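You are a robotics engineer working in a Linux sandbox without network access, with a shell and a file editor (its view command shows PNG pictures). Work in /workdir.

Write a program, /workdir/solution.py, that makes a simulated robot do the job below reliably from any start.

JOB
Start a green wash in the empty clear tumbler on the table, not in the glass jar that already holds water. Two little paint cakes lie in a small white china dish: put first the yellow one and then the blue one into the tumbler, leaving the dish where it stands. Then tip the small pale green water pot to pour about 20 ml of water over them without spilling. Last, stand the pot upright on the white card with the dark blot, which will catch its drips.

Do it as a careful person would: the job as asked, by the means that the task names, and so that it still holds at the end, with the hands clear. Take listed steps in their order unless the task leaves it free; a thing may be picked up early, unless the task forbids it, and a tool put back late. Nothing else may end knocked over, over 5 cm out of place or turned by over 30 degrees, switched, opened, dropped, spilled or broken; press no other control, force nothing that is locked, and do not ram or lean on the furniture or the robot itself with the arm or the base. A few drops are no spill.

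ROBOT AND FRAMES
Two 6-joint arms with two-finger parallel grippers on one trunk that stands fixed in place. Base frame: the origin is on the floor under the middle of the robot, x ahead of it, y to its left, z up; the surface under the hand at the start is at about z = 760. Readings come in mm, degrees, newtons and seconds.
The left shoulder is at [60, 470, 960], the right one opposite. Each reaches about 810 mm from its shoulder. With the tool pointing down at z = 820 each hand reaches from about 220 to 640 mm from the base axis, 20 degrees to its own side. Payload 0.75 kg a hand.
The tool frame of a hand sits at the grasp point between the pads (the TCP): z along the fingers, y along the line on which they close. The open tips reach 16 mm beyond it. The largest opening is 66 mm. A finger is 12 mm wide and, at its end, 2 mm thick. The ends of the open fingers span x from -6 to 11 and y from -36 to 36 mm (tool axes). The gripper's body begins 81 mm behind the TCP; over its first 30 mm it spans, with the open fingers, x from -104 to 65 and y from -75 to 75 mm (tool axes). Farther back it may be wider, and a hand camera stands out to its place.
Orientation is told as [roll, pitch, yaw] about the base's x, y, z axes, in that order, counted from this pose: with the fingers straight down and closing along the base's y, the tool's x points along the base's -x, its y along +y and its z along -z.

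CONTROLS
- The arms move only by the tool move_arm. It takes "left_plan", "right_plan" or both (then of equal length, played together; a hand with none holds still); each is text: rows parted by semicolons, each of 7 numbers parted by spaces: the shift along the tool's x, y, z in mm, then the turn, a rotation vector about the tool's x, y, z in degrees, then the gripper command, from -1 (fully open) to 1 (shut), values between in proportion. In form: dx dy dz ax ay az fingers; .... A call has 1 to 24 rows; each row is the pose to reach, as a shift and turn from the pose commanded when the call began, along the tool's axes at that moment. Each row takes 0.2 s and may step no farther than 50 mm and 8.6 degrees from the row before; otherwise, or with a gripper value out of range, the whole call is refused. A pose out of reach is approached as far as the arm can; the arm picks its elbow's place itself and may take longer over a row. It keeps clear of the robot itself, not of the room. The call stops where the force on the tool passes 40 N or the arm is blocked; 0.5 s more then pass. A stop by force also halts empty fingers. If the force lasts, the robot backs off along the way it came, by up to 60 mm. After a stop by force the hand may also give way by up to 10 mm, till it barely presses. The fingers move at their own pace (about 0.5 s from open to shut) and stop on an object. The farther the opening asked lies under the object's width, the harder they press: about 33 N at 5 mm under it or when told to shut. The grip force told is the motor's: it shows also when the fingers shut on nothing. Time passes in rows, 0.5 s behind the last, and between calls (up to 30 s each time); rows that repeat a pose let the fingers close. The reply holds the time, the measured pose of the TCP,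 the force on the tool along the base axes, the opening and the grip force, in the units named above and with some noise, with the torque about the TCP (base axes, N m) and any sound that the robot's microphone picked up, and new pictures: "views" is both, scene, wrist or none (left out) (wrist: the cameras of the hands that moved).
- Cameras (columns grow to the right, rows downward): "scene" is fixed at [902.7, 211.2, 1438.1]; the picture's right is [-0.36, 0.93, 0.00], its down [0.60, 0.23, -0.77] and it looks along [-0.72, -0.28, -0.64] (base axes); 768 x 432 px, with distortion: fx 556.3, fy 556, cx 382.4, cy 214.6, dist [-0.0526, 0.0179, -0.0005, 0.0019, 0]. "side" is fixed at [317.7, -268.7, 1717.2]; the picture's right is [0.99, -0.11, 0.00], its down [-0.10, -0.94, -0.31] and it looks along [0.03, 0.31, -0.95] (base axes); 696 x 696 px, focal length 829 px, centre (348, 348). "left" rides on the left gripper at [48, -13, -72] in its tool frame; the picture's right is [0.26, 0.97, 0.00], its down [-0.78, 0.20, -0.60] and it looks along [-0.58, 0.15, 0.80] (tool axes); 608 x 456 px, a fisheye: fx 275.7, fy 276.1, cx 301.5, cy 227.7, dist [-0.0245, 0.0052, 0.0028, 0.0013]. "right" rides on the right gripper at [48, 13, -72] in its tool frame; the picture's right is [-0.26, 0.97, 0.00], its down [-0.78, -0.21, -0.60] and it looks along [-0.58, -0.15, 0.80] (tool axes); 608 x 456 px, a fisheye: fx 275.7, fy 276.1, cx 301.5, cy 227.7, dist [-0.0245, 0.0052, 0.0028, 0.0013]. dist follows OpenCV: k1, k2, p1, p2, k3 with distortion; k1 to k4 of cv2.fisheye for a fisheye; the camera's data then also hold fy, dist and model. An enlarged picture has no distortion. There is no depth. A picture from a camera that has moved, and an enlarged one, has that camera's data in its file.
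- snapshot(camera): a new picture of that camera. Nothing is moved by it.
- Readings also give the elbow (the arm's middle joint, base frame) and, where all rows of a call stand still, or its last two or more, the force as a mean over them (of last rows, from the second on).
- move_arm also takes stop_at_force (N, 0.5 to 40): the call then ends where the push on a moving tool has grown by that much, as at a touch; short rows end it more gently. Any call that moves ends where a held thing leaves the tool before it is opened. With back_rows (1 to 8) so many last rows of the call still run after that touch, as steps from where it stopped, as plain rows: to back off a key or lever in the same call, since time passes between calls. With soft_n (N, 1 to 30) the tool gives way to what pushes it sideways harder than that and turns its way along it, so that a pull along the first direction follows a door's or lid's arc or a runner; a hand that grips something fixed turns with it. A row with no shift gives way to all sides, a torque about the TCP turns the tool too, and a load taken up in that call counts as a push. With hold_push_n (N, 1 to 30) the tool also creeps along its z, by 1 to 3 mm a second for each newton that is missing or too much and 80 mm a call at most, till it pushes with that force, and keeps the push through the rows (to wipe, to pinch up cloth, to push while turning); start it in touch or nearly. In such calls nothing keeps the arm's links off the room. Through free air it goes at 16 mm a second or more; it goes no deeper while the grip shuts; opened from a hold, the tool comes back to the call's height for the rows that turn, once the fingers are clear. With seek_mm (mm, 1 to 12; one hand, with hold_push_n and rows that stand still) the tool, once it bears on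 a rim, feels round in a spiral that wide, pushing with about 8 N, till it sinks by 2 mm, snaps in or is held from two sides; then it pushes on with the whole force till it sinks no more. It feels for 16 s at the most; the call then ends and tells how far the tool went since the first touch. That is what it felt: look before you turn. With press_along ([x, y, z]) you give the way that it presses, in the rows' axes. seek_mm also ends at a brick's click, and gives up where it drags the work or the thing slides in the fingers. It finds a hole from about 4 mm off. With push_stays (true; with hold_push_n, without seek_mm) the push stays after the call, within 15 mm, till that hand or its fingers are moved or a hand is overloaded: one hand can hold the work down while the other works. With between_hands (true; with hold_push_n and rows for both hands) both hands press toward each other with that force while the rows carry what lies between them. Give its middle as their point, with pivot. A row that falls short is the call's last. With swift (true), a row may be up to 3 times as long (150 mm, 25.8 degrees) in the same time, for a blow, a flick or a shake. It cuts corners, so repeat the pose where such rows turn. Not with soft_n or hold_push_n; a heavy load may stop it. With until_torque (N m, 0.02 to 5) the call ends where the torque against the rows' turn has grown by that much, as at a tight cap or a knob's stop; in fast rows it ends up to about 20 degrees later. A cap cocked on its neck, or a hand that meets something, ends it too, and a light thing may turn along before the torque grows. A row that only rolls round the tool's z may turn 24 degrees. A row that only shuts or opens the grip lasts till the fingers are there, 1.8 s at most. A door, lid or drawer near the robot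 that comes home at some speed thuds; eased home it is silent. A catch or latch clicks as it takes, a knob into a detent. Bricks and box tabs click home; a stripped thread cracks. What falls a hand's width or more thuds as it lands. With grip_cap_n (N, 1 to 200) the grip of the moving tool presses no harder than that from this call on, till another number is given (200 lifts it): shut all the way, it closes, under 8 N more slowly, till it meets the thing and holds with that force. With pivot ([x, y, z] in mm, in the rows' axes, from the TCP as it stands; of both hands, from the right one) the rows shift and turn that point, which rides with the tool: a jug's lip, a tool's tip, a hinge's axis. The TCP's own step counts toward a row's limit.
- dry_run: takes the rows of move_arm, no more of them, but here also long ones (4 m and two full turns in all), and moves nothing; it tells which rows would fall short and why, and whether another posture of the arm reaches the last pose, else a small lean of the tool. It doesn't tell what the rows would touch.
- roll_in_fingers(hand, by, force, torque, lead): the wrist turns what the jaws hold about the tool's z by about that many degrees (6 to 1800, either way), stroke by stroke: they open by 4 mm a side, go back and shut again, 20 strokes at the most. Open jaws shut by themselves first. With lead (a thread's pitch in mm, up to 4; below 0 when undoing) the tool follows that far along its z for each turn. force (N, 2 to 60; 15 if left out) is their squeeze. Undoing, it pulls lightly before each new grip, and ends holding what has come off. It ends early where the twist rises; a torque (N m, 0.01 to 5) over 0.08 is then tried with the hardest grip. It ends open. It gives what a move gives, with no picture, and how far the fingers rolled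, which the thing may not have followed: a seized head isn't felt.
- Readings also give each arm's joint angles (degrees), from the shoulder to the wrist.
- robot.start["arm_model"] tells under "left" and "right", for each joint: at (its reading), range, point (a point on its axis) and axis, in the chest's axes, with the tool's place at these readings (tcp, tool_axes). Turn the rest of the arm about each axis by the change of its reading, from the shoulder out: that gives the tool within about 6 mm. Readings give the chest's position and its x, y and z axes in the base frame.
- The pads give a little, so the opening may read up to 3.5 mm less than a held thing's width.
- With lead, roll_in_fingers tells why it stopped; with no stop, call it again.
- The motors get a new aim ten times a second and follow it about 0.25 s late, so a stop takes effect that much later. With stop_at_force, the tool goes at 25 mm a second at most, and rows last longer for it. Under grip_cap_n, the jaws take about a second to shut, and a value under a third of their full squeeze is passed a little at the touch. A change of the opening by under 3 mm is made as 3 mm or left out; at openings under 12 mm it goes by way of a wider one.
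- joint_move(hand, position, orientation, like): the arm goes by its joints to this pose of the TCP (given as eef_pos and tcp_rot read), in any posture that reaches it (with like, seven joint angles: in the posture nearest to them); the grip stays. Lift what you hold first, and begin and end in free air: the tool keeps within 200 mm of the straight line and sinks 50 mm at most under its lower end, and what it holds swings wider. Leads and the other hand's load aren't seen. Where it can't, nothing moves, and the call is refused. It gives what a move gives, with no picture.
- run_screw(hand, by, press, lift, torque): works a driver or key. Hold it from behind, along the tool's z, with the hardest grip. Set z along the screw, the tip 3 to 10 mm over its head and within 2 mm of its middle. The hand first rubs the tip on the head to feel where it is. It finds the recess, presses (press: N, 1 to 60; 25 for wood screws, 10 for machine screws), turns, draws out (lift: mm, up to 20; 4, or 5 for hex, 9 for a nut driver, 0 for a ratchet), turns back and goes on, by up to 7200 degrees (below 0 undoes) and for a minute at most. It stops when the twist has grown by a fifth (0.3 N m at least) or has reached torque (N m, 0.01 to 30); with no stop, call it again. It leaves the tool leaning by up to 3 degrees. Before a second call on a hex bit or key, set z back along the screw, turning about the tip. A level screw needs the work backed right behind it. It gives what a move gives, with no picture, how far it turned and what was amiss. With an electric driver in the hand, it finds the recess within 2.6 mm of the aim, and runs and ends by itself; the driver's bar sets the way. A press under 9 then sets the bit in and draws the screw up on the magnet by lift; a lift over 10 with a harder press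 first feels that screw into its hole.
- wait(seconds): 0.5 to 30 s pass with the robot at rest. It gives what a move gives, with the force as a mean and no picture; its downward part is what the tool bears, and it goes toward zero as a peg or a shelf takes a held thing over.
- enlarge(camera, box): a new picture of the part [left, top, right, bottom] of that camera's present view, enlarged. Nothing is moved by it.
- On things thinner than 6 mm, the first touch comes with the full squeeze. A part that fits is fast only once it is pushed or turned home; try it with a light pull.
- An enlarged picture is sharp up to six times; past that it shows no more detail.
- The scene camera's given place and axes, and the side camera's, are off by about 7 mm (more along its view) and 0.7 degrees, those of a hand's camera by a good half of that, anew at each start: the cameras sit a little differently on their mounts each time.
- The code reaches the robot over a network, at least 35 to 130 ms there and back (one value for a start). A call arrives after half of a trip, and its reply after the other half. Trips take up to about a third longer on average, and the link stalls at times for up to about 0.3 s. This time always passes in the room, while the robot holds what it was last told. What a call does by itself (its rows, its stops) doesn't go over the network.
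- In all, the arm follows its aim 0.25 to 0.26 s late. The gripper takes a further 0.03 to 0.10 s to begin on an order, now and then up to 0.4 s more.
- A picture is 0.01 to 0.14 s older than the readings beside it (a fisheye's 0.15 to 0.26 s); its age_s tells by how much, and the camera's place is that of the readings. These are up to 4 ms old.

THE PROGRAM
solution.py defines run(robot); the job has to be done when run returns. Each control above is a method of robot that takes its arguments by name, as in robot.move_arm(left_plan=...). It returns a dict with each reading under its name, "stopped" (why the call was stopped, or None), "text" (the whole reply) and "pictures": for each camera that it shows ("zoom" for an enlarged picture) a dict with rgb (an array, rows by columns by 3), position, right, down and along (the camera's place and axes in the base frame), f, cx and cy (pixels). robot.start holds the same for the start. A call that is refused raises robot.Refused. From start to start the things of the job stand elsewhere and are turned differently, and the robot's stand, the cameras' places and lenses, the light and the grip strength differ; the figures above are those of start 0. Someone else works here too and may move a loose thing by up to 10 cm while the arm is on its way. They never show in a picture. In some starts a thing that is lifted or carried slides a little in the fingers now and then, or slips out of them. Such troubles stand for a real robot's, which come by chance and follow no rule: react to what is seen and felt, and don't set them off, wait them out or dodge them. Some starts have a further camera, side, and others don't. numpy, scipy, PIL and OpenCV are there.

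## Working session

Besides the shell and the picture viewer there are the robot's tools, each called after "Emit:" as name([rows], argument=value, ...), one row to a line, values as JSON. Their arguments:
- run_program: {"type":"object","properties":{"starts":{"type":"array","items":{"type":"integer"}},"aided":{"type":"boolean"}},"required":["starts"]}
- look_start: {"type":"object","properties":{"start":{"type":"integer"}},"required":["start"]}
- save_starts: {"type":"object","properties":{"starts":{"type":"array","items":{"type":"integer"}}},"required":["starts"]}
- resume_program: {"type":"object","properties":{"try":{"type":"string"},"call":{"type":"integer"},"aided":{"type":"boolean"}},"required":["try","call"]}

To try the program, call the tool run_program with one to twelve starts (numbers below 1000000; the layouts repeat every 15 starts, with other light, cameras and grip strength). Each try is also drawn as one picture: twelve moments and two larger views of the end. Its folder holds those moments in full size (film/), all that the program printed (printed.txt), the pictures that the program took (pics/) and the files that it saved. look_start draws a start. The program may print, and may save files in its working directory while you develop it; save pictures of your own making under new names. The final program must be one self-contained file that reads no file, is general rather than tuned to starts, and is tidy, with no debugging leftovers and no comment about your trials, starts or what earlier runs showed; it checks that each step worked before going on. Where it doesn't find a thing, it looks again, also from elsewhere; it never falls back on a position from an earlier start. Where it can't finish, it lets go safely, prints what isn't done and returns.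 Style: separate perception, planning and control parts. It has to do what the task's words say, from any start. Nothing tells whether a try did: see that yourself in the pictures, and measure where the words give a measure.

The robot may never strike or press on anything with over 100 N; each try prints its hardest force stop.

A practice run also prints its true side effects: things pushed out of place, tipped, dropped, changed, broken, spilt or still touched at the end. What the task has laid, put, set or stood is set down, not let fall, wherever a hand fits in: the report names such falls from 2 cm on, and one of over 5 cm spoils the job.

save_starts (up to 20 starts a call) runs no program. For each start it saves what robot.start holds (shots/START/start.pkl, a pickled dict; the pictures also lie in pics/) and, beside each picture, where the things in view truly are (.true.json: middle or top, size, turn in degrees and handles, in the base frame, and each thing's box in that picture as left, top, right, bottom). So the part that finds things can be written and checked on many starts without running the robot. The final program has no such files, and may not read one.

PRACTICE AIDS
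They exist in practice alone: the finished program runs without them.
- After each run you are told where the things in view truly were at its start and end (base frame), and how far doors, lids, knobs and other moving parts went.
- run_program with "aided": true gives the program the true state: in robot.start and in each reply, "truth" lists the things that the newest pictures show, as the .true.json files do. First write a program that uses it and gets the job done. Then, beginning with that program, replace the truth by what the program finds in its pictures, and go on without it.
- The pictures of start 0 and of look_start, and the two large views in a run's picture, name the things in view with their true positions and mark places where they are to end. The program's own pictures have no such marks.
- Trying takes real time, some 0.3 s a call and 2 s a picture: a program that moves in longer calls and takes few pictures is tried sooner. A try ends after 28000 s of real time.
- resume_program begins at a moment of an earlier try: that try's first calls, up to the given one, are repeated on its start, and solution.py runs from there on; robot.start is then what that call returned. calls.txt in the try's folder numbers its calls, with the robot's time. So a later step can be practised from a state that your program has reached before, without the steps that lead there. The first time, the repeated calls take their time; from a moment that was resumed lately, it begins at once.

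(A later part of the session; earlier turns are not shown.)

```bash
cd /workdir && cat src/h_arm.py src/i_clear.py src/j_plan.py
```

```text
# ======================================================================================
# Planning: the arm and the hand
# ======================================================================================

UPPER_ARM, ELBOW_SET, FOREARM, HAND_LENGTH = 305.85, 11.23, 300.0, 199.7
JOINT_LOW = np.array([-170.0, -95.0, 27.0, -165.0, 10.0, -170.0])
JOINT_HIGH = np.array([170.0, 66.0, 160.0, 165.0, 118.0, 170.0])


def about_y(angle):
    c, s = np.cos(np.radians(angle)), np.sin(np.radians(angle))
    return np.array([[c, 0, s], [0, 1, 0], [-s, 0, c]])


def about_z(angle):
    c, s = np.cos(np.radians(angle)), np.sin(np.radians(angle))
    return np.array([[c, -s, 0], [s, c, 0], [0, 0, 1]])


class Linkage:
    """Kinematics of one arm. Joints: waist, shoulder, elbow, forearm roll, wrist pitch, wrist roll."""

    def __init__(self, start, side):
        model = start["arm_model"][side]
        self.shoulder = np.add(start["chest position"], model["point"][1])
        mirror = np.sign(model["axis"][0][2])
        self.signs = np.array([mirror, 1, 1, mirror, 1, mirror])
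        self.lean, self.roll = np.eye(3), 0.0

    def corrected(self, read, true):
        """A copy that gives the true tool pose near the place where one read and one true pose were taken."""
        other = copy.copy(self)
        other.shoulder = self.shoulder + true[:3, 3] - read[:3, 3]
        other.roll = turn_of(read[:3, :3].T @ true[:3, :3])[2]
        other.lean = true[:3, :3] @ about_z(-other.roll) @ read[:3, :3].T
        return other

    def from_reading(self, angles):
        return np.delete(angles, 2) * self.signs

    def wrist(self, q):
        reach = (about_y(q[1] + ELBOW_SET) @ UP) * UPPER_ARM + (about_y(q[1] + q[2]) @ UP) * FOREARM
        return self.shoulder + about_z(q[0]) @ reach

    def tool(self, q):
        axes = about_z(q[0]) @ about_y(q[1] + q[2]) @ about_z(q[3]) @ about_y(q[4]) @ about_z(q[5])
        return pose(self.wrist(q) + HAND_LENGTH * axes[:, 2], self.lean @ axes @ about_z(self.roll))

    def joints(self, tool, margin=0.0):
        """The joint angles (elbow up, wrist bent forward) that give a tool pose, or None."""
        axes = self.lean.T @ tool[:3, :3] @ about_z(-self.roll)
        reach = tool[:3, 3] - HAND_LENGTH * axes[:, 2] - self.shoulder
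        cosine = (reach @ reach - UPPER_ARM ** 2 - FOREARM ** 2) / (2 * UPPER_ARM * FOREARM)
        if abs(cosine) >= 1:
            return None
        bend = np.arccos(cosine)
        upper = (np.arctan2(np.hypot(reach[0], reach[1]), reach[2])
                 - np.arctan2(FOREARM * np.sin(bend), UPPER_ARM + FOREARM * cosine))
        arm = np.array([azimuth_of(reach), np.degrees(upper) - ELBOW_SET, np.degrees(bend) + ELBOW_SET])
        m = (about_z(arm[0]) @ about_y(arm[1] + arm[2])).T @ axes
        wrist = np.degrees([np.arctan2(m[1, 2], m[0, 2]), np.arccos(np.clip(m[2, 2], -1, 1)),
                            np.arctan2(m[2, 1], -m[2, 0])])
        q = np.concatenate([arm, wrist])
        return q if np.all(q > JOINT_LOW + margin) and np.all(q < JOINT_HIGH - margin) else None

    def trace(self, tools, margin=0.0):
        """Postures along closely spaced tool poses, or None where the arm cannot follow them smoothly."""
        path = []
        for tool in tools:
            q = self.joints(tool, margin)
            if q is None or path and np.abs(q - path[-1]).max() > 35:
                return None
            path.append(q)

    def radial(self, point):
        """Azimuth of a point as seen from the shoulder."""
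        return azimuth_of(np.asarray(point)[:2] - self.shoulder[:2])

    def distance(self, point):
        return np.linalg.norm(np.asarray(point)[:2] - self.shoulder[:2])


def discomfort(path):
    """Grows as joints come near the ends of their range, the straight wrist among them."""
    margin = np.minimum(path - JOINT_LOW, JOINT_HIGH - path).reshape(-1, 6).min(0)
    return np.exp(-margin / 8).sum()


def straight(*tools, step=8.0):
    """Closely spaced poses along straight lines through the given ones."""
    out = [tools[0]]
    for a, b in zip(tools, tools[1:]):
        count = int(np.max(np.divide(pose_gap(a, b), (step, step / 2.5)))) + 1
        out += [blend(a, b, k / count) for k in range(1, count + 1)]
    return out


def tool_at(tips, axes):
    """The tool pose with these axes that has its fingertips at a point."""
    return pose(tips - axes @ TIP_MIDDLE, axes)


def box_points(low, high, step):
    """Points on the faces of a box."""
    axes = [np.linspace(a, b, int(np.ceil((b - a) / step)) + 1) for a, b in zip(low, high)]
    points = np.stack(np.meshgrid(*axes), -1).reshape(-1, 3)
    return points[np.any((points == low) | (points == high), axis=1)]


BODY = np.vstack([box_points(low, high, 12) for low, high in (
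    ((-30, -75, -115), (30, 75, -81)),
    ((-104, -30, -150), (-30, 30, -81)),
    ((30, -35, -110), (65, 35, -62)),
    ((-45, -45, -200), (45, 45, -115)))])


def finger_points(gap, back):
    """Points on the outside of both fingers, at the given distances from their ends."""
    corners = finger_corners(gap, back)
    following = np.roll(corners, 1, axis=1)
    points = np.vstack([corners + part * (following - corners) for part in (0, 0.25, 0.5, 0.75)]).reshape(-1, 3)
    return np.vstack([points, points * [1, -1, 1]])


def hand_points(gap):
    return np.vstack([finger_points(gap, np.arange(0, 97, 6)), BODY])

# ======================================================================================
# Planning: room to move
# ======================================================================================

PLATFORM_FRONT, PLATFORM_TOP = 190.0, 850.0
CARRY_Z, TRAVEL_Z = TABLE_Z + 38.0, TABLE_Z + 120.0
TUMBLER_INSIDE = np.array([[32.3, 11.0], [37.2, 92.0]])
TUMBLER_OUTSIDE = np.array([[34.5, 0.0], [39.7, 92.0]])
FOOTPRINTS = {"dish": 37.0, "tumbler": 65.0, "pot": 35.0, "card": 78.0}
DISH_OUTLINE = np.array([[20, 0], [34, 15], [37, 24.6], [35.2, 24.6], [32, 16], [18, 4]])


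class Solid:
    """Signed distance from an upright round thing, given by its outline of (radius, height) pairs."""

    STEP, BELOW = 0.25, 10.0

    def __init__(self, outline):
        closed = np.vstack([[0, outline[0, 1]], outline, [0, outline[-1, 1]]])
        mask = cv2.fillPoly(np.zeros((900, 600), np.uint8), [self._cells(closed).astype(np.int32)], 1)
        inside, outside = (cv2.distanceTransform(m, cv2.DIST_L2, cv2.DIST_MASK_PRECISE) for m in (mask, 1 - mask))
        self.field = (outside - inside) * self.STEP

    def _cells(self, pairs):
        return np.clip(np.round((pairs + [0, self.BELOW]) / self.STEP), 0, [599, 899]).astype(int)

    def distance(self, xy, points):
        local = points - on_table(xy)
        cells = self._cells(np.stack([np.hypot(local[..., 0], local[..., 1]), local[..., 2]], -1))
        return self.field[cells[..., 1], cells[..., 0]]


SOLIDS = {"dish": Solid(DISH_OUTLINE), "tumbler": Solid(TUMBLER_OUTSIDE), "pot": Solid(POT_OUTSIDE)}


def without(places, name):
    return {other: xy for other, xy in places.items() if other != name}


def clearance(points, places):
    """Distance of each point from the table, the robot's platform and the things at their places."""
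    platform = np.hypot(np.maximum(points[..., 0] - PLATFORM_FRONT, 0), np.maximum(points[..., 2] - PLATFORM_TOP, 0))
    things = [SOLIDS[name].distance(xy, points) for name, xy in places.items() if name in SOLIDS]
    return np.min([points[..., 2] - TABLE_Z, platform, *things], axis=0)


def least_clearance(tools, points, places):
    return min(clearance(apply(tool, points), places).min() for tool in tools)


def cake_distance(cake, points):
    beyond = np.abs(apply(inverse(cake), points)) - CAKE_HALF
    return np.linalg.norm(np.maximum(beyond, 0), axis=-1) + np.minimum(beyond.max(-1), 0)


def at_height(tool, points, height):
    """The pose lifted or lowered till the lowest of the points that ride on it is at the height."""
    return shifted(tool, UP * (height - apply(tool, points)[:, 2].min()))


def raised(tool, points, height=TRAVEL_Z):
    """The pose lifted to that height, unless it is higher already."""
    return at_height(tool, points, max(height, apply(tool, points)[:, 2].min()))


def overhead(model, tips, spin=0.0):
    """The posture with the fingertips at a point and the tool as steep as the arm's reach allows."""
    for slant in range(0, 51, 5):
        q = model.joints(tool_at(tips, slanted(model.radial(tips), slant, spin)), margin=6)
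        if q is not None:
            return q
    raise Trouble("a place to look from is out of reach")


def route(model, start, goal, points):
    """Postures from start to goal, arched so that the points sink under neither end's nor the travel height."""
    part = np.linspace(0, 1, 21)[:, None]
    for arch in range(0, 30, 2):
        path = start + part * (goal - start) - arch * np.sin(np.pi * part) * np.eye(6)[1]
        lowest = [apply(model.tool(q), points)[:, 2].min() for q in path]
        if min(lowest) > min(lowest[0], lowest[-1], TRAVEL_Z) - 4:
            return path
    raise Trouble("no way was found that stays above the things on the table")


def plan_set_down(model, tool, held, load, spots, places):
    """Tool poses that carry a held thing, as low as may be, to rest level on the first spot with room for it."""
    points = np.vstack([hand_points(np.ptp(load[:, 1]) + 24), load])
    level = swing_to(tool[:3, :3] @ held[:3, 2], UP) @ tool[:3, :3]
    for xy in spots:
        axes = about_z(model.radial(xy) - model.radial(tool[:3, 3])) @ level
        at = load @ axes.T
        size = np.linalg.norm(at[:, :2] - at[:, :2].mean(0), axis=1).max()
        if any(np.linalg.norm(xy - place) < FOOTPRINTS[name] + size + 22 for name, place in places.items()):
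            continue
        rest = pose(on_table(xy) - [*at[:, :2].mean(0), at[:, 2].min()], axes)
        for height in (CARRY_Z, TRAVEL_Z):
            way = [raised(tool, points, height), raised(rest, points, height), rest]
            if (model.trace(straight(*way), margin=3) is not None
                    and least_clearance(straight(*way[:2], shifted(rest, UP * 14)), points, places) > 10):
                return way
    raise Trouble("there is no free place within reach")


# ======================================================================================
# Planning: taking a cake and letting it into the tumbler
# ======================================================================================

SIDE_PLAY = 4.0
RELEASE_PLAY = 2.5
WALL_MARGIN = 2.5
HOVER = 22.0


def grip_risks(cake, other, places, axes, width):
    """Places for the fingertips round a cake, for given tool axes, and the risk of a miss at each."""
    down = unit(axes[:, 1] * axes[2, 1] - UP)
    along = np.cross(axes[:, 1], down)
    half_length, half_height = (np.abs(way @ cake[:3, :3]) @ CAKE_HALF for way in (along, down))
    offset, aside, bite = (grid.ravel() for grid in np.meshgrid(
        np.arange(-11, 11.1, 1.0), np.arange(-1.5, 1.6, 0.75), np.arange(3, 7.1, 0.75)))
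    tips = (cake[:3, 3] + offset[:, None] * along + aside[:, None] * axes[:, 1]
            + (bite - half_height)[:, None] * down)
    shape = np.vstack([finger_corners(gap, np.arange(0, 25, 4)).reshape(-1, 3) for gap in (width, width + 2 * SIDE_PLAY)])
    points = tips[:, None] + (np.vstack([shape, shape * [1, -1, 1]]) - TIP_MIDDLE) @ axes.T
    margins = [clearance(points, places).min(1) + 2.0, bite - 2.5, half_length - np.abs(offset),
               SIDE_PLAY - np.abs(aside)]
    if other is not None:
        margins.append(cake_distance(other, points).min(1))
    return tips, np.exp(-np.array(margins)).sum(0) + 0.002 * np.abs(offset)


def plan_cake_grip(model, cake, other, places):
    """The tool pose in which to shut the fingers on a cake, and the cake's width between them."""
    options = []
    for axis in np.flatnonzero(np.abs(cake[2, :3]) < 0.65):
        width = 2 * CAKE_HALF[axis]
        for sign, roll, slant in itertools.product((1, -1), (0.0, 0.5), range(-30, 31, 6)):
            closing = unit(sign * cake[:3, axis] * [1, 1, 1 - roll])
            forward = turn(closing * slant) @ unit(closing * closing[2] - UP)
            axes = np.c_[np.cross(closing, forward), closing, forward]
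            grip = tool_at(cake[:3, 3], axes)
            path = model.trace(straight(grip, grip @ pose(-UP * HOVER), shifted(grip, UP * 110), step=30), margin=3)
            if path is not None:
                tips, risks = grip_risks(cake, other, places, axes, width)
                cost = risks.min() + 0.2 * discomfort(path) + 0.002 * abs(slant) + 0.1 * roll + 0.15 * (width > 20)
                options.append((cost, tool_at(tips[risks.argmin()], axes), width))
    for cost, grip, width in sorted(options, key=lambda option: option[0]):
        hand = hand_points(width + 2 * SIDE_PLAY)
        way = [grip, grip @ pose(-UP * HOVER)]
        if cost < 6 and least_clearance(way, hand[hand[:, 2] < -15], places) > 6:
            return grip, width
    raise Trouble("the fingers find no room to take the cake")


def lies_on(upper, lower):
    """Whether one cake rests on the other."""
    surface = apply(upper, box_points(-CAKE_HALF, CAKE_HALF, 2))
    return upper[2, 3] > lower[2, 3] + 3 and cake_distance(lower, surface).min() < 3


def cake_in_hand(tool, cake):
    """A gripped cake on the tool, squared up by the pads: its pose, with z as it was upward, and its corners."""
    held = inverse(tool) @ cake
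    across = held[:3, np.abs(held[1, :3]).argmax()]
    held = pose(held[:3, 3] * [1, 0, 1], swing_to(across, [0, np.sign(across[1]), 0]) @ held[:3, :3])
    upward = np.abs(cake[2, :3]).argmax()
    return pose(held[:3, 3], swing_to(UP, held[:3, upward] * np.sign(cake[2, upward]))), apply(held, CAKE_CORNERS)


def deepest_entry(xy, axes, points):
    """The pose with these axes that brings the points, which ride on the tool, deepest into the tumbler."""
    rim = TUMBLER_INSIDE[-1, 1]
    offsets = (np.indices((25, 25)).reshape(2, -1).T - 12) * 1.25
    entries = np.c_[offsets, np.full(len(offsets), rim)]
    shape = (points - TIP_MIDDLE) @ axes.T
    depth = np.full(len(entries), -20.0)
    for step in 48 * 0.5 ** np.arange(8):
        at = (entries + (depth + step)[:, None] * axes[:, 2])[:, None] + shape
        wall = radius_at(TUMBLER_INSIDE, at[..., 2]) - np.hypot(at[..., 0], at[..., 1])
        depth += step * (np.maximum(at[..., 2] - rim, wall).min(1) > WALL_MARGIN)
    best = depth.argmax()
    return tool_at(on_table(xy) + entries[best] + depth[best] * axes[:, 2], axes)


def backed_out(tool, points, height):
    """The pose drawn back along the fingers till all the points that ride on it are at the height."""
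    return tool @ pose(UP * (height - apply(tool, points)[:, 2].min()) / tool[2, 2])


def plan_release(model, like, held, width, places):
    """The lowest pose in the tumbler in which the fingers can still open. Held: the cake's corners on the tool."""
    xy, gap = places["tumbler"], width + 2 * RELEASE_PLAY
    fingers = finger_corners(gap, np.arange(0, 70, 2.5))[:, 2:].reshape(-1, 3)
    points = np.vstack([fingers, fingers * [1, -1, 1], held])
    options = []
    for spin in (0, 90, -90, 150, -150):
        for slant in range(0, 52, 3):
            axes = slanted(model.radial(xy), slant, spin)
            if model.joints(tool_at(on_table(xy, TUMBLER_HEIGHT) + 20 * axes[:, 2], axes), margin=2) is None:
                continue
            tool = deepest_entry(xy, axes, points)
            path = model.trace(straight(tool, backed_out(tool, points, TRAVEL_Z), step=20), margin=3)
            if path is not None and least_clearance([tool], BODY, places) > 5:
                fall = apply(tool, held)[:, 2].mean() - TABLE_Z - TUMBLER_INSIDE[0, 1]
                options.append((fall + 2 * discomfort(path) + abs(spin) / 60 + abs(path[0, 5] - like[5]) / 200, tool))
                break
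    if not options:
        raise Trouble("the tumbler is out of reach")
    return min(options, key=lambda option: option[0])[1]


# ======================================================================================
# Planning: taking, tipping and standing the pot
# ======================================================================================

POT_WIDTH = 2 * POT_OUTSIDE[:, 0].max()
POT_GRIPS = ((41.0, 27.0), (46.0, 31.0), (35.0, 25.0))
LIP_OVERHANG, STANDOFF, RIM_MARGIN = 14.0, 82.0, 10.0


def tilt_of(thing):
    return angle_between(thing[:3, 2], UP)


def pot_in_hand(slant, height):
    """The pot's pose on a tool that takes its belly aslant, with the hand camera above its mouth."""
    return inverse(pose([-3.0, 0.0, height], slanted(0, slant, 180)))


def laden_points(held):
    return np.vstack([hand_points(POT_WIDTH), apply(held, POT_POINTS)])


def upright_axes(held, azimuth, tilt=0.0, side=1, lean=0.0):
    """Tool axes, facing the azimuth, at which the held pot is tilted by so much.

    The tilt comes mostly from a roll of the wrist to one side; a share of it, the lean, flattens the tool.
    """
    own = angle_between(held[:3, 2], -UP)
    slant = own + lean * tilt
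    s, t = np.radians([own, slant])
    roll = np.arccos(np.clip((np.cos(np.radians(tilt)) - np.cos(s) * np.cos(t)) / (np.sin(s) * np.sin(t)), -1, 1))
    return slanted(azimuth, slant, 180 - azimuth_of(held[:3, 2]) + side * np.degrees(roll))


def standing_tool(held, foot, azimuth):
    """The tool pose at which the held pot stands upright with its foot at a point."""
    axes = upright_axes(held, azimuth)
    return pose(foot - axes @ held[:3, 3], axes)


def standing_options(model, held, foot, places):
    """(cost, azimuth, tool pose) for the ways in which a hand can be at a standing pot."""
    hand, options = hand_points(FULL_GAP), []
    for azimuth in model.radial(foot) + np.arange(-120, 121, 8):
        tool = standing_tool(held, foot, azimuth)
        path = model.trace(straight(tool, raised(tool, hand), step=25), margin=3)
        if path is not None:
            room = least_clearance([tool], hand, without(places, "pot"))
            if room > 7:
                options.append((discomfort(path) + np.exp((7 - room) / 6), azimuth, tool))
    return sorted(options, key=lambda option: option[0])


def lip_of(pot):
    """The lowest point of a tilted pot's lip, and the level way that the water runs off it."""
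    low = unit(-pot[2, :3] * [1, 1, 0])
    return apply(pot, POT_OUTSIDE[-1, 0] * low + POT_MOUTH[1] * UP), unit(pot[:3, 2] * [1, 1, 0])


def pouring_tools(held, xy, style, tilts):
    """Tool poses for these tilts, as low as the tumbler's rim allows.

    The upright pot is beside the tumbler. Before any water runs its lip is past the tumbler's
    middle, because the water clings to the lip and curls back under the pot.
    """
    azimuth, side, lean = style
    points, tools = laden_points(held), []
    for tilt in tilts:
        lip, way = lip_of(pose(np.zeros(3), upright_axes(held, azimuth, max(tilt, 1.0), side, lean)) @ held)
        aim = on_table(xy) + LIP_OVERHANG * way - np.interp(tilt, [0, 34], [STANDOFF, 0]) * heading(azimuth)
        tool = pose(aim - lip, upright_axes(held, azimuth, tilt, side, lean))
        at = apply(tool, points) - on_table(xy)
        beside = np.maximum(np.hypot(at[:, 0], at[:, 1]) - TUMBLER_OUTSIDE[-1, 0] - RIM_MARGIN, 0)
        tools.append(shifted(tool, UP * np.max(TUMBLER_OUTSIDE[-1, 1] + RIM_MARGIN - 0.7 * beside - at[:, 2])))
    return tools


def stream_clearance(tool, held):
    """How far the hand stays from the falling water."""
    lip, way = lip_of(tool @ held)
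    at = apply(tool, hand_points(POT_WIDTH)) - lip
    at = at[at[:, 2] < 3] * [1, 1, 0]
    return np.linalg.norm(at - np.clip(at @ way, 0, 10)[:, None] * way, axis=1).min(initial=50.0)


def pouring_options(model, held, places, tilt):
    """(cost, style, tool pose with the pot upright) for the ways in which an arm can tip the pot so far."""
    xy, tilts, options = places["tumbler"], np.linspace(0, tilt + 3, 12), []
    for side, lean in itertools.product((1, -1), (0.0, 0.08, 0.16, 0.24)):
        facing_x = pouring_tools(held, xy, (0.0, side, lean), tilts)
        if tilt_of(facing_x[-1] @ held) < tilt + 2 or min(stream_clearance(tool, held) for tool in facing_x[7:]) < 10:
            continue
        fall = np.mean([lip_of(tool @ held)[0][2] for tool in facing_x[7:]]) - TABLE_Z - TUMBLER_HEIGHT
        for azimuth in model.radial(xy) + np.arange(-96, 97, 8):
            about_tumbler = pose(on_table(xy), about_z(azimuth)) @ pose(-on_table(xy))
            tools = [about_tumbler @ tool for tool in facing_x]
            path = model.trace(tools, margin=3)
            if path is not None and least_clearance(tools[::2], BODY, without(places, "pot")) > 8:
                options.append((discomfort(path) + fall / 30, (azimuth, side, lean), tools[0]))
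    return sorted(options, key=lambda option: option[0])


def plan_carry(model, held, start, goal, places):
    """(cost, postures) that take the pot, nearly upright and as low as may be, to over or under a tool pose."""
    points = laden_points(held)
    for height in (CARRY_Z, TRAVEL_Z):
        ends = [model.joints(at_height(tool, points, height), margin=-2) for tool in (start, goal)]
        if any(q is None for q in ends):
            continue
        tools = [at_height(model.tool(q), points, height) for q in np.linspace(*ends, 11)]
        tilt = max(tilt_of(tool @ held) for tool in tools[1:])
        if tilt < 20 and least_clearance(tools, points, without(places, "pot")) > 11:
            path = model.trace(straight(start, *tools, step=20), margin=-4)
            if path is not None:
                return tilt / 30 + (height - CARRY_Z) / 100, path
    return None


def next_option(model, held, start, options, places):
    """(cost, choice, tool pose, postures) of the best of the options that the pot can be carried to, or None."""
    best = None
    for cost, choice, goal in options:
        if best is not None and cost > best[0]:
            break
        carry = plan_carry(model, held, start, goal, places)
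        if carry is not None and (best is None or cost + carry[0] < best[0]):
            best = (cost + carry[0], choice, goal, carry[1])
    return best


def plan_pot_grip(model, places, tilt, to_card):
    """(cost, pot on the tool, azimuth) of the best grip for a pour to this tilt and the card, as asked, or None."""
    best = None
    for rank, grip in enumerate(POT_GRIPS):
        held = pot_in_hand(*grip)
        stages = [pouring_options(model, held, places, tilt)] if tilt else []
        if to_card:
            stages.append(standing_options(model, held, on_table(places["card"], CARD_THICKNESS), places))
        if not all(stages):
            continue
        for cost, azimuth, tool in standing_options(model, held, on_table(places["pot"]), places):
            cost += 0.3 * rank
            if best is not None and cost + sum(options[0][0] for options in stages) > best[0]:
                break
            for options in stages:
                step = next_option(model, held, tool, options, places)
                if step is None:
                    break
                cost, tool = cost + step[0], step[2]
            else:
                best = (cost, held, azimuth) if best is None or cost < best[0] else best
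    return best
```

```bash
cd /workdir && cat src/k_ctrl.py src/m_bench.py
```

```text
# ======================================================================================
# Control
# ======================================================================================

ROW_MM, ROW_DEGREES, ROW_SECONDS, MOST_ROWS = 49.0, 8.4, 0.2, 24
LEARNT_MISS = np.array([4, 4, 4, 0.8, 0.8, 0.8])
PARKING = np.array([260.0, 480.0, 1045.0])


class Servo:
    """Brings one soft-jointed arm to joint angles, as its motors read them.

    A joint stands still till its command leads it by some angle. The commands allow for this
    friction, for the sag under the arm's weight, and for a bias that is learnt from every move.
    """

    def __init__(self, robot, side):
        self.robot, self.side = robot, side
        self.linkage = Linkage(robot.start, side)
        self.reading = robot.start
        self.gap = FULL_GAP
        self.bias = np.zeros(6)
        self.command = self.command_for(self.joints)

    def read(self, name):
        return self.reading[f"{self.side}_{name}"]

    @property
    def read_pose(self):
        axes = Rotation.from_euler("xyz", self.read("tcp_rot"), degrees=True).as_matrix() @ TOOL_DOWN
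        return pose(self.read("eef_pos"), axes)

    @property
    def joints(self):
        rough = self.linkage.from_reading(self.read("joint angles"))
        fine = self.linkage.joints(self.read_pose, margin=-15)
        return fine if fine is not None and np.abs(fine - rough).max() < 1 else rough

    def command_for(self, q, way=0):
        """The commanded pose under which joints that move in these directions (-1, 0 or 1) come to q."""
        stretch = (self.linkage.distance(self.linkage.wrist(q)) - 450) / 100
        friction = np.array([0.12, 1.1 + 0.14 * stretch, 0.45, 0.07, 0.16, 0.07])
        sag = np.array([0, -1.19 - 0.3 * stretch, -0.22, 0, -0.12, 0])
        return nudged(self.linkage.tool(q + sag + friction * way), self.bias)

    def send(self, commands, **options):
        """Plays commanded poses, a row or more for each. Returns whether they ran to their end."""
        tools = [self.command]
        for tool in commands:
            last = tools[-1]
            count = int(np.max(np.divide(pose_gap(last, tool), (ROW_MM, ROW_DEGREES)))) + 1
            tools += [blend(last, tool, k / count) for k in range(1, count + 1)]
        for first in range(1, len(tools), MOST_ROWS):
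            steps = [inverse(tools[first - 1]) @ tool for tool in tools[first:first + MOST_ROWS]]
            rows = [[*step[:3, 3], *turn_of(step[:3, :3]), 1 - 2 * self.gap / FULL_GAP] for step in steps]
            plan = ";".join(" ".join(f"{n:.3f}" for n in row) for row in rows)
            self.reading = self.robot.move_arm(**{f"{self.side}_plan": plan}, **options)
            if self.reading["stopped"]:
                self.command = self.command_for(self.joints)
                return False
        self.command = tools[-1]
        return True

    def play(self, path, **options):
        """Plays joint angles, one set a row, and learns from where the arm comes to rest."""
        commands, anchor, way = [], self.joints, np.zeros(6)
        for q in path:
            moved = np.abs(q - anchor) > 0.06
            way, anchor = np.where(moved, np.sign(q - anchor), way), np.where(moved, q, anchor)
            commands.append(self.command_for(q, way))
        if not self.send(commands + commands[-1:], **options):
            return False
        wanted, reached = self.linkage.tool(path[-1]), self.read_pose
        miss = np.r_[wanted[:3, 3] - reached[:3, 3], turn_of(wanted[:3, :3] @ reached[:3, :3].T)]
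        self.bias += 0.5 * np.clip(miss, -LEARNT_MISS, LEARNT_MISS)
        return True

    def follow(self, path, pace=200.0, turn_pace=35.0, **options):
        """Moves through joint waypoints, starting and ending softly. Paces are the highest speeds a second."""
        path = np.vstack([self.joints, path])
        path = np.vstack([np.linspace(a, b, int(np.abs(b - a).max() / 2) + 1, endpoint=False)
                          for a, b in zip(path, path[1:])] + [path[-1]])
        tools = [self.linkage.tool(q) for q in path]
        gaps = np.array([pose_gap(a, b) for a, b in zip(tools, tools[1:])])
        seconds = np.maximum(np.max(gaps / [pace, turn_pace], axis=1), np.abs(np.diff(path, axis=0)).max(1) / 50)
        clock = np.r_[0, np.cumsum(seconds + 1e-6)]
        rows = max(2, int(np.ceil(1.5 * clock[-1] / ROW_SECONDS)))
        calls = -(-rows // (MOST_ROWS - 2))
        part = np.linspace(0, 1, -(-rows // calls) + 1)[1:]
        for call in range(calls):
            times = (call + part * part * (3 - 2 * part)) * clock[-1] / calls
            if not self.play(np.array([np.interp(times, clock, q) for q in path.T]).T, **options):
                return False
        return True

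    def relax(self, rows=1, **options):
        """Takes the strain off the joints, so that they don't creep on."""
        return self.send([self.command_for(self.joints)] * rows, **options)


class Arm(Servo):
    """An arm that knows where its tool truly is, by locating its hand camera on the table map."""

    def __init__(self, robot, side):
        super().__init__(robot, side)
        self.view = View(robot.start["pictures"][side])
        self.view.balance()
        self.mount = self.told_mount = inverse(self.read_pose) @ self.view.told
        self.model = self.linkage
        self.outward = np.array([1, np.sign(self.linkage.shoulder[1]), 1])
        self.table = None
        self.located = False
        self.parked = False
        self.held, self.load = None, np.zeros((0, 3))

    @property
    def pose(self):
        return self.model.tool(self.joints)

    @property
    def points(self):
        """Points on the hand and on what it holds, in the tool frame."""
        return np.vstack([hand_points(self.read("finger_gap")), self.load])

    @property
    def holding(self):
        return self.gap == 0 and self.read("finger_gap") > 3

    def calibrate(self, views):
        """Finds how the camera sits on the hand, from its views with open fingers."""
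        self.mount = calibrate_mount(views, self.told_mount)
        for view in views:
            view.pose = view.told @ inverse(self.told_mount) @ self.mount
            view.hidden = hand_shadow(view, view.pose @ inverse(self.mount), FULL_GAP)

    def believe(self, view):
        """Corrects the arm's model by a view whose true pose is known."""
        self.model = self.linkage.corrected(view.told @ inverse(self.told_mount), view.pose @ inverse(self.mount))

    def look(self):
        """A view from the hand at rest, located on the table map where that can be done."""
        self.relax(rows=2, views="wrist")
        view = View(self.reading["pictures"][self.side])
        view.pose, view.gain = self.pose @ self.mount, self.view.gain
        view.hidden = hand_shadow(view, self.pose, self.read("finger_gap"))
        if len(self.load):
            view.hidden |= shadow(view, self.pose, [self.load])
        view.balance()
        self.view = view
        self.located = self.table is not None and (self.table.locate(view) or self.table.locate(view, search=70))
        if self.located:
            self.believe(view)
        return view

    def enlarge(self, point, radius):
        """An enlarged view of what lies round a point of the last view."""
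        half = max(radius / self.view.mm_per_pixel(point), 40)
        middle = np.clip(self.view.project(point), 10, self.view.size - 10)
        box = np.r_[np.maximum(middle - half, 0), np.minimum(middle + half, self.view.size)]
        zoom = View(self.robot.enlarge(camera=self.side, box=[int(n) for n in box])["pictures"]["zoom"])
        zoom.pose, zoom.gain = self.view.pose @ inverse(self.view.told) @ zoom.told, self.view.gain
        zoom.hidden = hand_shadow(zoom, self.view.pose @ inverse(self.mount), self.read("finger_gap"))
        return zoom

    def move(self, path, pace, turn_pace):
        if path is None:
            raise Trouble(f"a pose is out of the {self.side} arm's reach")
        self.parked = False
        if not self.follow(path, pace, turn_pace):
            raise Trouble(f"the {self.side} arm was stopped: {self.reading['stopped']}")

    def travel(self, q):
        """Swings to a posture, high above the things on the table."""
        path = None if q is None else route(self.model, self.joints, q, self.points)
        self.move(path, *((150, 35) if self.holding else (230, 40)))

    def glide(self, *tools, pace=100.0, turn_pace=30.0):
        """Moves the tool along straight lines through the poses."""
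        self.move(self.model.trace(straight(self.pose, *tools), margin=-4), pace, turn_pace)

    def settle(self, tool, tolerance, tries=3):
        """Corrects the tool's pose till the fingertips are within the tolerance, or the tries are used up."""
        for _ in range(tries):
            if np.linalg.norm(apply(tool, TIP_MIDDLE) - apply(self.pose, TIP_MIDDLE)) < tolerance:
                return
            self.glide(tool, pace=50)

    def rise(self, back=0.0):
        """Draws the hand back along its fingers by so much, and then up to the travel height."""
        if apply(self.pose, self.points)[:, 2].min() > TRAVEL_Z - 10:
            return
        drawn = self.pose @ pose(-UP * back)
        path = self.model.trace(straight(self.pose, drawn, raised(drawn, self.points)), margin=-4)
        if path is None:
            path = [self.joints]
            while apply(self.model.tool(path[-1]), self.points)[:, 2].min() < TRAVEL_Z:
                path.append(path[-1] - np.eye(6)[1])
        self.move(path, 100, 30)

    def park(self):
        """Takes the hand aside, out of the other's way and of the cameras' sight of the things."""
        if not self.parked:
            self.rise()
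            self.travel(overhead(self.model, PARKING * self.outward))
            self.parked = True

    def shut(self, force):
        """Shuts the fingers and returns the gap that is left."""
        self.gap = 0.0
        self.send([self.command] * 6, grip_cap_n=force)
        return self.read("finger_gap")

    def lower(self, rest):
        """Lowers what the hand holds gently, to a little under the pose in which it rests."""
        self.glide(shifted(rest, UP * 6), pace=60)
        self.settle(shifted(rest, UP * 6), 1.5)
        self.glide(shifted(rest, -UP * 2), pace=15)

    def open(self, gap=FULL_GAP):
        self.gap, self.held, self.load = gap, None, self.load[:0]
        self.send([self.command] * 4)


# ======================================================================================
# The job: looking, and what all steps share
# ======================================================================================

ATTEMPTS = 8
BETWEEN_ARMS = np.array([390.0, 0.0])
LOOKOUTS = np.array([[330.0, 285.0, 1045.0], [400.0, 155.0, 945.0]])
FURTHER_LOOKOUTS = np.array([[300.0, 30.0, 980.0], [470.0, 60.0, 1000.0], [470.0, 300.0, 1020.0]])


class Bench:
    """The two arms, of which one works at a time, and what they know of the table."""

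    def __init__(self, robot):
        self.robot = robot
        self.arms = [Arm(robot, side) for side in ("left", "right")]
        self.room = None
        self.in_hand = None
        self.last_known = {}

    @property
    def places(self):
        return self.room.places

    def use(self, arm):
        if arm is not self.arm:
            self.arm.park()
        self.arm = arm
        return arm

    def use_nearest(self, *points):
        return self.use(min(self.arms, key=lambda arm: max(arm.linkage.distance(point) for point in points)))

    def attempt(self, step):
        """Runs a step, and again from what is then seen for as long as it runs into trouble."""
        unseen, searched = [], False
        for left in reversed(range(ATTEMPTS)):
            try:
                if left < ATTEMPTS - 1:
                    self.recover()
                if len(unseen) == 2 and not searched:
                    searched = True
                    self.search(set(unseen))
                return step()
            except Trouble as trouble:
                if isinstance(trouble, Unseen):
                    unseen.append(trouble.name)
                if not left or len(unseen) > 4:
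                    raise
                print(f"Trying again: {trouble}.")

    def recover(self):
        """Opens the working hand and brings it back to the travel height, unless it holds something."""
        arm = self.arm
        arm.relax(rows=2)
        if self.in_hand and not arm.holding:
            self.let_go(arm.read("finger_gap"))
        if not self.in_hand:
            arm.rise(back=20)
            arm.open()

    def take(self, name, held, load):
        self.in_hand, self.arm.held, self.arm.load = name, held, load
        self.places.pop(name, None)

    def let_go(self, gap):
        """Opens the fingers, and notes where the thing has left them."""
        xy = (self.arm.pose @ self.arm.held)[:2, 3]
        (self.places if self.in_hand in FINDERS else self.last_known)[self.in_hand] = xy
        self.in_hand = None
        self.arm.open(gap)

    def check_held(self):
        if not self.arm.holding:
            raise Trouble(f"the {self.in_hand} has slipped from the fingers")

    def set_down(self, views, near=None):
        """Sets what the hand holds on the free place that the views show nearest to a point, or to the hand."""
        arm = self.arm
        spots = bare_spots(views, arm.pose[:2, 3] if near is None else near)
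        *way, rest = plan_set_down(arm.model, arm.pose, arm.held, arm.load, spots, self.places)
        arm.glide(way[0], pace=40)
        self.check_held()
        arm.glide(way[1], pace=70)
        self.check()
        self.check_held()
        arm.lower(rest)
        self.let_go(min(arm.read("finger_gap") + 22, FULL_GAP))
        arm.rise()
        arm.open()

    def withdraw(self):
        """Ends with both hands empty and clear of the things."""
        self.recover()
        if self.in_hand:
            self.set_down(self.look(everywhere=True))
        self.arm.park()

    def survey(self):
        """Maps the table from all cameras and finds the dish, the tumbler, the pot and the card."""
        by_hand = []
        for arm in self.arms:
            self.arm, views = arm, [arm.view]
            for tips in LOOKOUTS:
                arm.travel(overhead(arm.model, tips * arm.outward))
                views.insert(0, arm.look())
            arm.park()
            arm.calibrate(views)
            by_hand.append(views)
        self.room = Room(self.robot, by_hand)
        for arm, views in zip(self.arms, by_hand):
            arm.table = self.room.table
            arm.believe(views[0])
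        missing = self.room.find(self.room.first_views, FINDERS)
        if missing:
            self.search(missing)

    def look_around(self):
        """Views of the whole table, from places of their own."""
        if self.in_hand:
            self.set_down(self.look(everywhere=True))
        views = []
        for arm in self.arms:
            self.use(arm)
            for tips in FURTHER_LOOKOUTS:
                arm.travel(overhead(arm.model, tips * arm.outward))
                views.append(arm.look())
        self.arm.park()
        return views + self.room.fixed_views()

    def search(self, names):
        missing = self.room.find(self.look_around(), names)
        if missing:
            raise Trouble(f"the {' and the '.join(missing)} could not be found")

    def look(self, everywhere=False):
        """Looks with the working hand, or with the fixed cameras too, and notes what has been moved."""
        views = [self.arm.look()] + (self.room.fixed_views() if everywhere else [])
        self.room.refresh(views)
        return views

    def check(self, everywhere=False):
        """Looks, and calls for a new plan if a thing has been moved, from or to near the hand."""
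        before = dict(self.places)
        views = self.look(everywhere)
        for name, xy in self.places.items():
            if np.any(xy != before[name]) and np.linalg.norm([xy, before[name]] - self.arm.pose[:2, 3], axis=1).min() < 220:
                raise Trouble(f"the {name} has been moved")
        return views

    def hover(self, xy, back):
        """Goes to the travel height, with the fingertips so far short of a place."""
        model = self.arm.model
        self.arm.travel(overhead(model, on_table(xy, TRAVEL_Z - TABLE_Z) - back * heading(model.radial(xy))))

    def measure(self, name, fit):
        """Fits a thing in the hand's last view, from its known place or else from where that view shows it.

        The fit takes a place and gives the thing's measured place and what else it has found, or None.
        """
        found = fit(self.places[name])
        if found is None:
            xy, _ = self.room.sight(name, [self.arm.view])
            found = None if xy is None else fit(xy)
        if found is None:
            raise Unseen(name)
        self.places[name] = found[0]
        return found[1:]

    def measure_tumbler(self):
        def fit(near):
            xy, _, support = fit_rim(self.arm.view, dark_line, near, TUMBLER_RADIUS, TUMBLER_HEIGHT)
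            return (xy,) if support > 0.4 else None

        self.measure("tumbler", fit)
```

```bash
cd /workdir && cat src/n_cakes.py src/o_pot.py src/p_run.py
```

```text
# ======================================================================================
# The job: the cakes
# ======================================================================================

CAKE_GRIP = 15.0
DEEP_REACH = 690.0


class Cakes:
    """Puts the cakes into the tumbler."""

    def __init__(self, bench):
        self.bench = bench
        self.decoys = []

    def put_in(self, colour):
        """Takes a cake from wherever it lies and lets it into the tumbler.

        A cake that lies on it is set aside first. If only the other arm reaches deep into
        the tumbler, the cake is passed to it by way of the table.
        """
        bench, name = self.bench, f"{colour} cake"
        if bench.in_hand is None:
            spot = self.seek(colour)
            if spot is not None and np.linalg.norm(spot - bench.places["tumbler"]) < TUMBLER_OUTSIDE[-1, 0]:
                if self.in_tumbler(colour):
                    return
            views = self.pick(colour, spot)
        else:
            views = bench.look(everywhere=True)
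        if bench.in_hand != name:
            bench.set_down(views)
            views = self.pick(colour, self.seek(colour))
        if bench.in_hand == name and self.for_other_arm():
            bench.set_down(views, near=BETWEEN_ARMS)
            self.pick(colour, self.seek(colour))
        if bench.in_hand != name:
            raise Trouble(f"the {name} is still covered")
        self.release()
        if not self.in_tumbler(colour):
            raise Trouble(f"the {name} is not seen in the tumbler")

    def for_other_arm(self):
        reaches = {arm: arm.linkage.distance(self.bench.places["tumbler"]) for arm in self.bench.arms}
        return reaches[self.bench.arm] > max(DEEP_REACH, min(reaches.values()) + 20)

    def seek(self, colour):
        """The likeliest place of a cake that has been in the fingers; None for one that lies in the dish."""
        bench = self.bench
        near = bench.last_known.get(f"{colour} cake")
        if near is None:
            return None
        for back in (45, 130, -40, None):
            if back is None:
                views = bench.look_around()
            else:
                bench.hover(near, back)
                views = bench.look(everywhere=True)
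            for spot in cake_spots(views, colour, near):
                if all(np.linalg.norm(spot - decoy) > 20 for decoy in self.decoys):
                    return spot if np.linalg.norm(spot - bench.places["dish"]) > DISH_RADIUS else None
        self.decoys = []
        raise Trouble(f"the {colour} cake is not found")

    def measure_dish(self):
        """Measures the dish in the hand's last view and returns an enlarged view of it."""
        bench = self.bench

        def fit(near):
            zoom = bench.arm.enlarge(on_table(near, 12), 52)
            xy, radius, support = fit_rim(zoom, white_edge, near, DISH_RADIUS, DISH_HEIGHT)
            return (xy, zoom, radius, support) if support > 0.45 else None

        zoom, radius, support = bench.measure("dish", fit)
        if not bench.room.scaled and support > 0.7:
            bench.room.rescale(zoom, radius)
            bench.look()
            return self.measure_dish()
        return zoom

    def close_view(self, spot):
        """An enlarged view of the dish, or of a spot on the table, from the hand's last view."""
        if not self.bench.arm.located:
            raise Trouble("the hand's place is not sure")
        return self.measure_dish() if spot is None else self.bench.arm.enlarge(on_table(spot, 5), 45)

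    def measure(self, zooms, colour, spot):
        """The poses of a cake and of the other one, if that lies by it."""
        near = on_table(self.bench.places["dish"], 12) if spot is None else on_table(spot, 5)
        cake = fit_cake(zooms, colour, near)
        if cake is None or cake[2, 3] < TABLE_Z + 1:
            self.bench.last_known.setdefault(f"{colour} cake", near[:2])
            if spot is not None:
                self.decoys.append(spot)
            raise Trouble(f"the {colour} cake is not made out")
        return cake, fit_cake(zooms, OTHER_COLOUR[colour], near)

    def pick(self, colour, spot):
        """Takes hold of a cake, or of the other if that lies on it. Returns views of the table round it."""
        bench = self.bench
        arm = bench.use_nearest(bench.places["dish"] if spot is None else spot, bench.places["tumbler"])
        zooms = []
        for back, look in ((55, bench.look), (-15, bench.check)):
            bench.hover(bench.places["dish"] if spot is None else spot, back)
            views = look(everywhere=bool(zooms))
            zooms.append(self.close_view(spot))
        cake, other = self.measure(zooms, colour, spot)
        if other is not None and lies_on(other, cake):
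            colour, cake, other = OTHER_COLOUR[colour], other, cake
        grip, width = plan_cake_grip(arm.model, cake, other, bench.places)
        arm.gap = width + 24
        arm.travel(arm.model.joints(raised(grip, arm.points), margin=-4))
        bench.check()
        arm.glide(grip @ pose(-UP * HOVER))
        bench.check()
        cake, other = self.measure(zooms + [self.close_view(spot)], colour, spot)
        self.grip(colour, cake, other, grip[:3, :3], width)
        return views

    def grip(self, colour, cake, other, axes, width):
        bench, arm = self.bench, self.bench.arm
        tips, risks = grip_risks(cake, other, bench.places, axes, width)
        grip = tool_at(tips[risks.argmin()], axes)
        arm.gap = width + 2 * SIDE_PLAY
        arm.glide(grip @ pose(-UP * 9), pace=50)
        arm.settle(grip @ pose(-UP * 9), 1.2)
        arm.glide(grip, pace=30)
        arm.settle(grip, 1.0, tries=1)
        if not width - 4.5 < arm.shut(CAKE_GRIP) < width + 2:
            arm.open(width + 2 * SIDE_PLAY)
            raise Trouble(f"the fingers missed the {colour} cake")
        bench.take(f"{colour} cake", *cake_in_hand(arm.pose, cake))
        arm.glide(shifted(arm.pose, UP * 15), pace=25)
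        bench.check_held()

    def release(self):
        """Reaches into the tumbler as deep as the fingers go and opens them there."""
        bench, arm = self.bench, self.bench.arm
        width = np.ptp(arm.load[:, 1])
        lowest = np.vstack([finger_points(width, [0, 20]), arm.load])
        arm.rise()
        bench.check_held()
        for height in (TRAVEL_Z, TABLE_Z + TUMBLER_HEIGHT + 9):
            planned = bench.places["tumbler"]
            inside = plan_release(arm.model, arm.joints, arm.load, width, bench.places)
            hover = backed_out(inside, lowest, height)
            if height == TRAVEL_Z:
                arm.travel(arm.model.joints(hover, margin=-4))
            else:
                arm.glide(hover, pace=60)
            bench.check_held()
            bench.check(everywhere=height == TRAVEL_Z)
            bench.measure_tumbler()
        shift = np.r_[bench.places["tumbler"] - planned, 0]
        inside = shifted(inside, shift)
        arm.glide(inside @ pose(-UP * 14), pace=50)
        arm.settle(inside @ pose(-UP * 14), 2.0, tries=2)
        arm.glide(inside, pace=30)
        bench.let_go(width + 2 * RELEASE_PLAY)
        arm.glide(shifted(hover, shift), pace=60)
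        arm.rise()
        arm.open()

    def in_tumbler(self, colour):
        bench = self.bench
        for back in (0, 60):
            bench.hover(bench.places["tumbler"], back)
            bench.look()
            bench.measure_tumbler()
            floor = on_table(bench.places["tumbler"], TUMBLER_INSIDE[0, 1] + 6)
            if paint_within(bench.arm.enlarge(floor, 50), colour, floor, TUMBLER_INSIDE[0, 0] - 4) > 60:
                return True
        return False


# ======================================================================================
# The job: the pot
# ======================================================================================

DOSE, DOSE_SLACK = 20.0, 2.2
HELD_BACK = 4.4
POT_GRIP = 200.0


class Pot:
    """Pours from the pot and stands it on the card. Water is counted in millilitres."""

    def __init__(self, bench):
        self.bench = bench
        self.water, self.poured = None, 0.0
        self.held_back = HELD_BACK
        self.seat = None

    def tilt_for(self, amount):
        """The tilt that pours so much more. Surface tension holds some water back above the lip."""
        return tilt_that_leaves(self.water - amount - self.held_back)

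    def count(self, amount):
        self.water, self.poured = self.water - amount, self.poured + amount

    def measure_standing(self):
        """Measures the standing pot in the hand's last view. Returns its pose and an enlarged view of it."""
        def fit(near):
            zoom = self.bench.arm.enlarge(on_table(near, 35), 45)
            pot, support = fit_pot(zoom, pose(on_table(near)))
            return (pot[:2, 3], pot, zoom) if support > 0.4 else None

        return self.bench.measure("pot", fit)

    def measure_held(self):
        """Measures how the pot sits in the fingers. Returns its pose and an enlarged view of it."""
        bench, arm = self.bench, self.bench.arm
        bench.check_held()
        tool = arm.view.pose @ inverse(arm.mount)
        zoom = arm.enlarge(apply(tool @ arm.held, UP * 50), 32)
        pot, support = fit_pot(zoom, tool @ arm.held, tool @ self.seat)
        if support < 0.3:
            raise Trouble("the pot is not made out in the fingers")
        self.hold(inverse(tool) @ pot)
        return pot, zoom

    def hold(self, held):
        self.bench.take("pot", held, apply(held, POT_POINTS))

    def gauge(self):
        """Reads how much water the standing pot holds."""
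        bench = self.bench
        bench.use_nearest(bench.places["pot"])
        for back in (50, 75, 30):
            bench.hover(bench.places["pot"], back)
            bench.look(everywhere=back == 50)
            pot, zoom = self.measure_standing()
            water = water_left(zoom, pot)
            if water is not None:
                self.water = water
                return
        raise Trouble("the water in the pot is not seen")

    def pick(self, tilt=None):
        """Takes the standing pot, with the arm and the grip that serve for most of what is left to do.

        That is a pour to this tilt, if any, and then standing it on the card.
        """
        bench = self.bench
        for uses in ((tilt, True), (tilt, False), (None, False)):
            plans = [(plan, arm) for arm in bench.arms if (plan := plan_pot_grip(arm.model, bench.places, *uses))]
            if plans:
                break
        else:
            raise Trouble("the pot is out of reach")
        (_, held, azimuth), arm = min(plans, key=lambda pair: pair[0][0])
        bench.use(arm)

        def grip(above):
            return standing_tool(held, on_table(bench.places["pot"], above), azimuth)

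        arm.travel(arm.model.joints(grip(TRAVEL_Z - TABLE_Z), margin=-4))
        for above in (45, 0):
            bench.check(everywhere=above > 0)
            self.measure_standing()
            arm.glide(grip(above), pace=70)
        arm.settle(grip(0), 1.5)
        if abs(arm.shut(POT_GRIP) - POT_WIDTH + 1.5) > 3.5:
            arm.open()
            raise Trouble("the fingers missed the pot")
        self.seat = inverse(arm.pose) @ grip(0) @ held
        self.hold(self.seat)
        arm.glide(at_height(arm.pose, arm.points, CARRY_Z), pace=60)

    def carry(self, options, goal):
        """Carries the pot, upright, to the best of the options and returns it.

        If there is none, the pot is set down where either arm can take it anew.
        """
        bench, arm = self.bench, self.bench.arm
        views = bench.look(everywhere=True)
        self.measure_held()
        choice = next_option(arm.model, arm.held, arm.pose, options(), bench.places)
        if choice is None:
            bench.set_down(views, near=BETWEEN_ARMS)
            raise Trouble(f"the {goal} is out of reach with this grip")
        arm.move(choice[3], 100, 30)
        return choice[1]

    def tip(self, style, end):
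        """Tips the held pot, briskly enough for the water to come free of it."""
        arm = self.bench.arm
        start = tilt_of(arm.pose @ arm.held)
        tilts = np.linspace(start, end, int(abs(end - start) / 4) + 2)[1:]
        arm.glide(*pouring_tools(arm.held, self.bench.places["tumbler"], style, tilts), pace=70, turn_pace=28)

    def aim(self):
        """Measures the tumbler and the held pot anew."""
        self.bench.check()
        self.bench.measure_tumbler()
        self.measure_held()

    def pour_once(self, amount):
        """Pours so much into the tumbler, and reads from the level in the pot how much has run."""
        bench, arm = self.bench, self.bench.arm
        style = self.carry(lambda: pouring_options(arm.model, arm.held, bench.places, self.tilt_for(amount)), "tumbler")
        views = bench.check(everywhere=True)
        self.measure_held()
        if apply(inverse(arm.held), TIP_MIDDLE)[2] > POT_OUTSIDE[2, 1] - 3:
            bench.set_down(views)
            raise Trouble("the pot has slid too far in the fingers")
        self.tip(style, 0)
        self.aim()
        self.tip(style, self.tilt_for(0) - 14)
        try:
            self.aim()
            self.tip(style, self.tilt_for(amount))
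            self.count(amount)
            bench.robot.wait(seconds=3)
            arm.look()
            self.measure_held()
        finally:
            if arm.holding:
                self.tip(style, 0)
        arm.look()
        pot, zoom = self.measure_held()
        water = water_left(zoom, pot)
        if water is not None:
            short = water - self.water
            self.held_back += short
            self.count(-short)

    def pour(self):
        for _ in range(3):
            if self.poured > DOSE - DOSE_SLACK:
                return
            if self.bench.in_hand is None:
                self.gauge()
                self.pick(self.tilt_for(DOSE - self.poured))
            self.pour_once(DOSE - self.poured)
        if self.poured <= DOSE - DOSE_SLACK:
            raise Trouble(f"only {self.poured:.0f} ml have run")

    def measure_card(self, views):
        xy, angle, support = fit_card(views, self.bench.places["card"])
        if support < 0.5:
            raise Unseen("card")
        self.bench.places["card"] = xy
        return angle

    def stand(self):
        """Stands the held pot in the middle of the card."""
        bench, arm = self.bench, self.bench.arm

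        def middle():
            return on_table(bench.places["card"], CARD_THICKNESS)

        azimuth = self.carry(lambda: standing_options(arm.model, arm.held, middle(), bench.places), "card")
        for height in (15, 0):
            self.measure_card(bench.check(everywhere=True))
            self.measure_held()
            rest = standing_tool(arm.held, middle(), azimuth)
            if height:
                arm.glide(shifted(rest, UP * height), pace=70)
        arm.lower(rest)
        bench.let_go(FULL_GAP)
        arm.rise()

    def put_on_card(self):
        bench = self.bench
        if bench.in_hand is None and self.on_card():
            return
        if bench.in_hand is None:
            self.pick()
        self.stand()
        if not self.on_card():
            raise Trouble("the pot does not stand well on the card")

    def on_card(self):
        bench = self.bench
        bench.hover(bench.places["pot"], 50)
        views = bench.look(everywhere=True)
        self.measure_standing()
        angle = self.measure_card(views)
        offset = (bench.places["pot"] - bench.places["card"]) @ about_z(angle)[:2, :2]
        return np.all(np.abs(offset) < CARD_SIZE / 2 - 25)


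# ======================================================================================
# The job: all of it
# ======================================================================================

def run(robot):
    bench = Bench(robot)
    cakes, pot = Cakes(bench), Pot(bench)
    steps = {"find the things": bench.survey,
             "put the yellow cake into the tumbler": lambda: cakes.put_in("yellow"),
             "put the blue cake into the tumbler": lambda: cakes.put_in("blue"),
             "pour the water": pot.pour,
             "stand the pot on the card": pot.put_on_card,
             "take the hands away": bench.withdraw}
    for number, step in enumerate(steps.values()):
        try:
            bench.attempt(step)
        except (Trouble, robot.Refused) as trouble:
            print(f"Not done: {'; '.join(list(steps)[number:])} ({trouble}).")
            try:
                bench.attempt(bench.withdraw)
            except (Trouble, robot.Refused) as trouble:
                print(f"The hand could not be taken away ({trouble}).")
            return
    print(f"Done: both cakes and about {pot.poured:.0f} ml of water are in the tumbler, and the pot is on the card.")
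```

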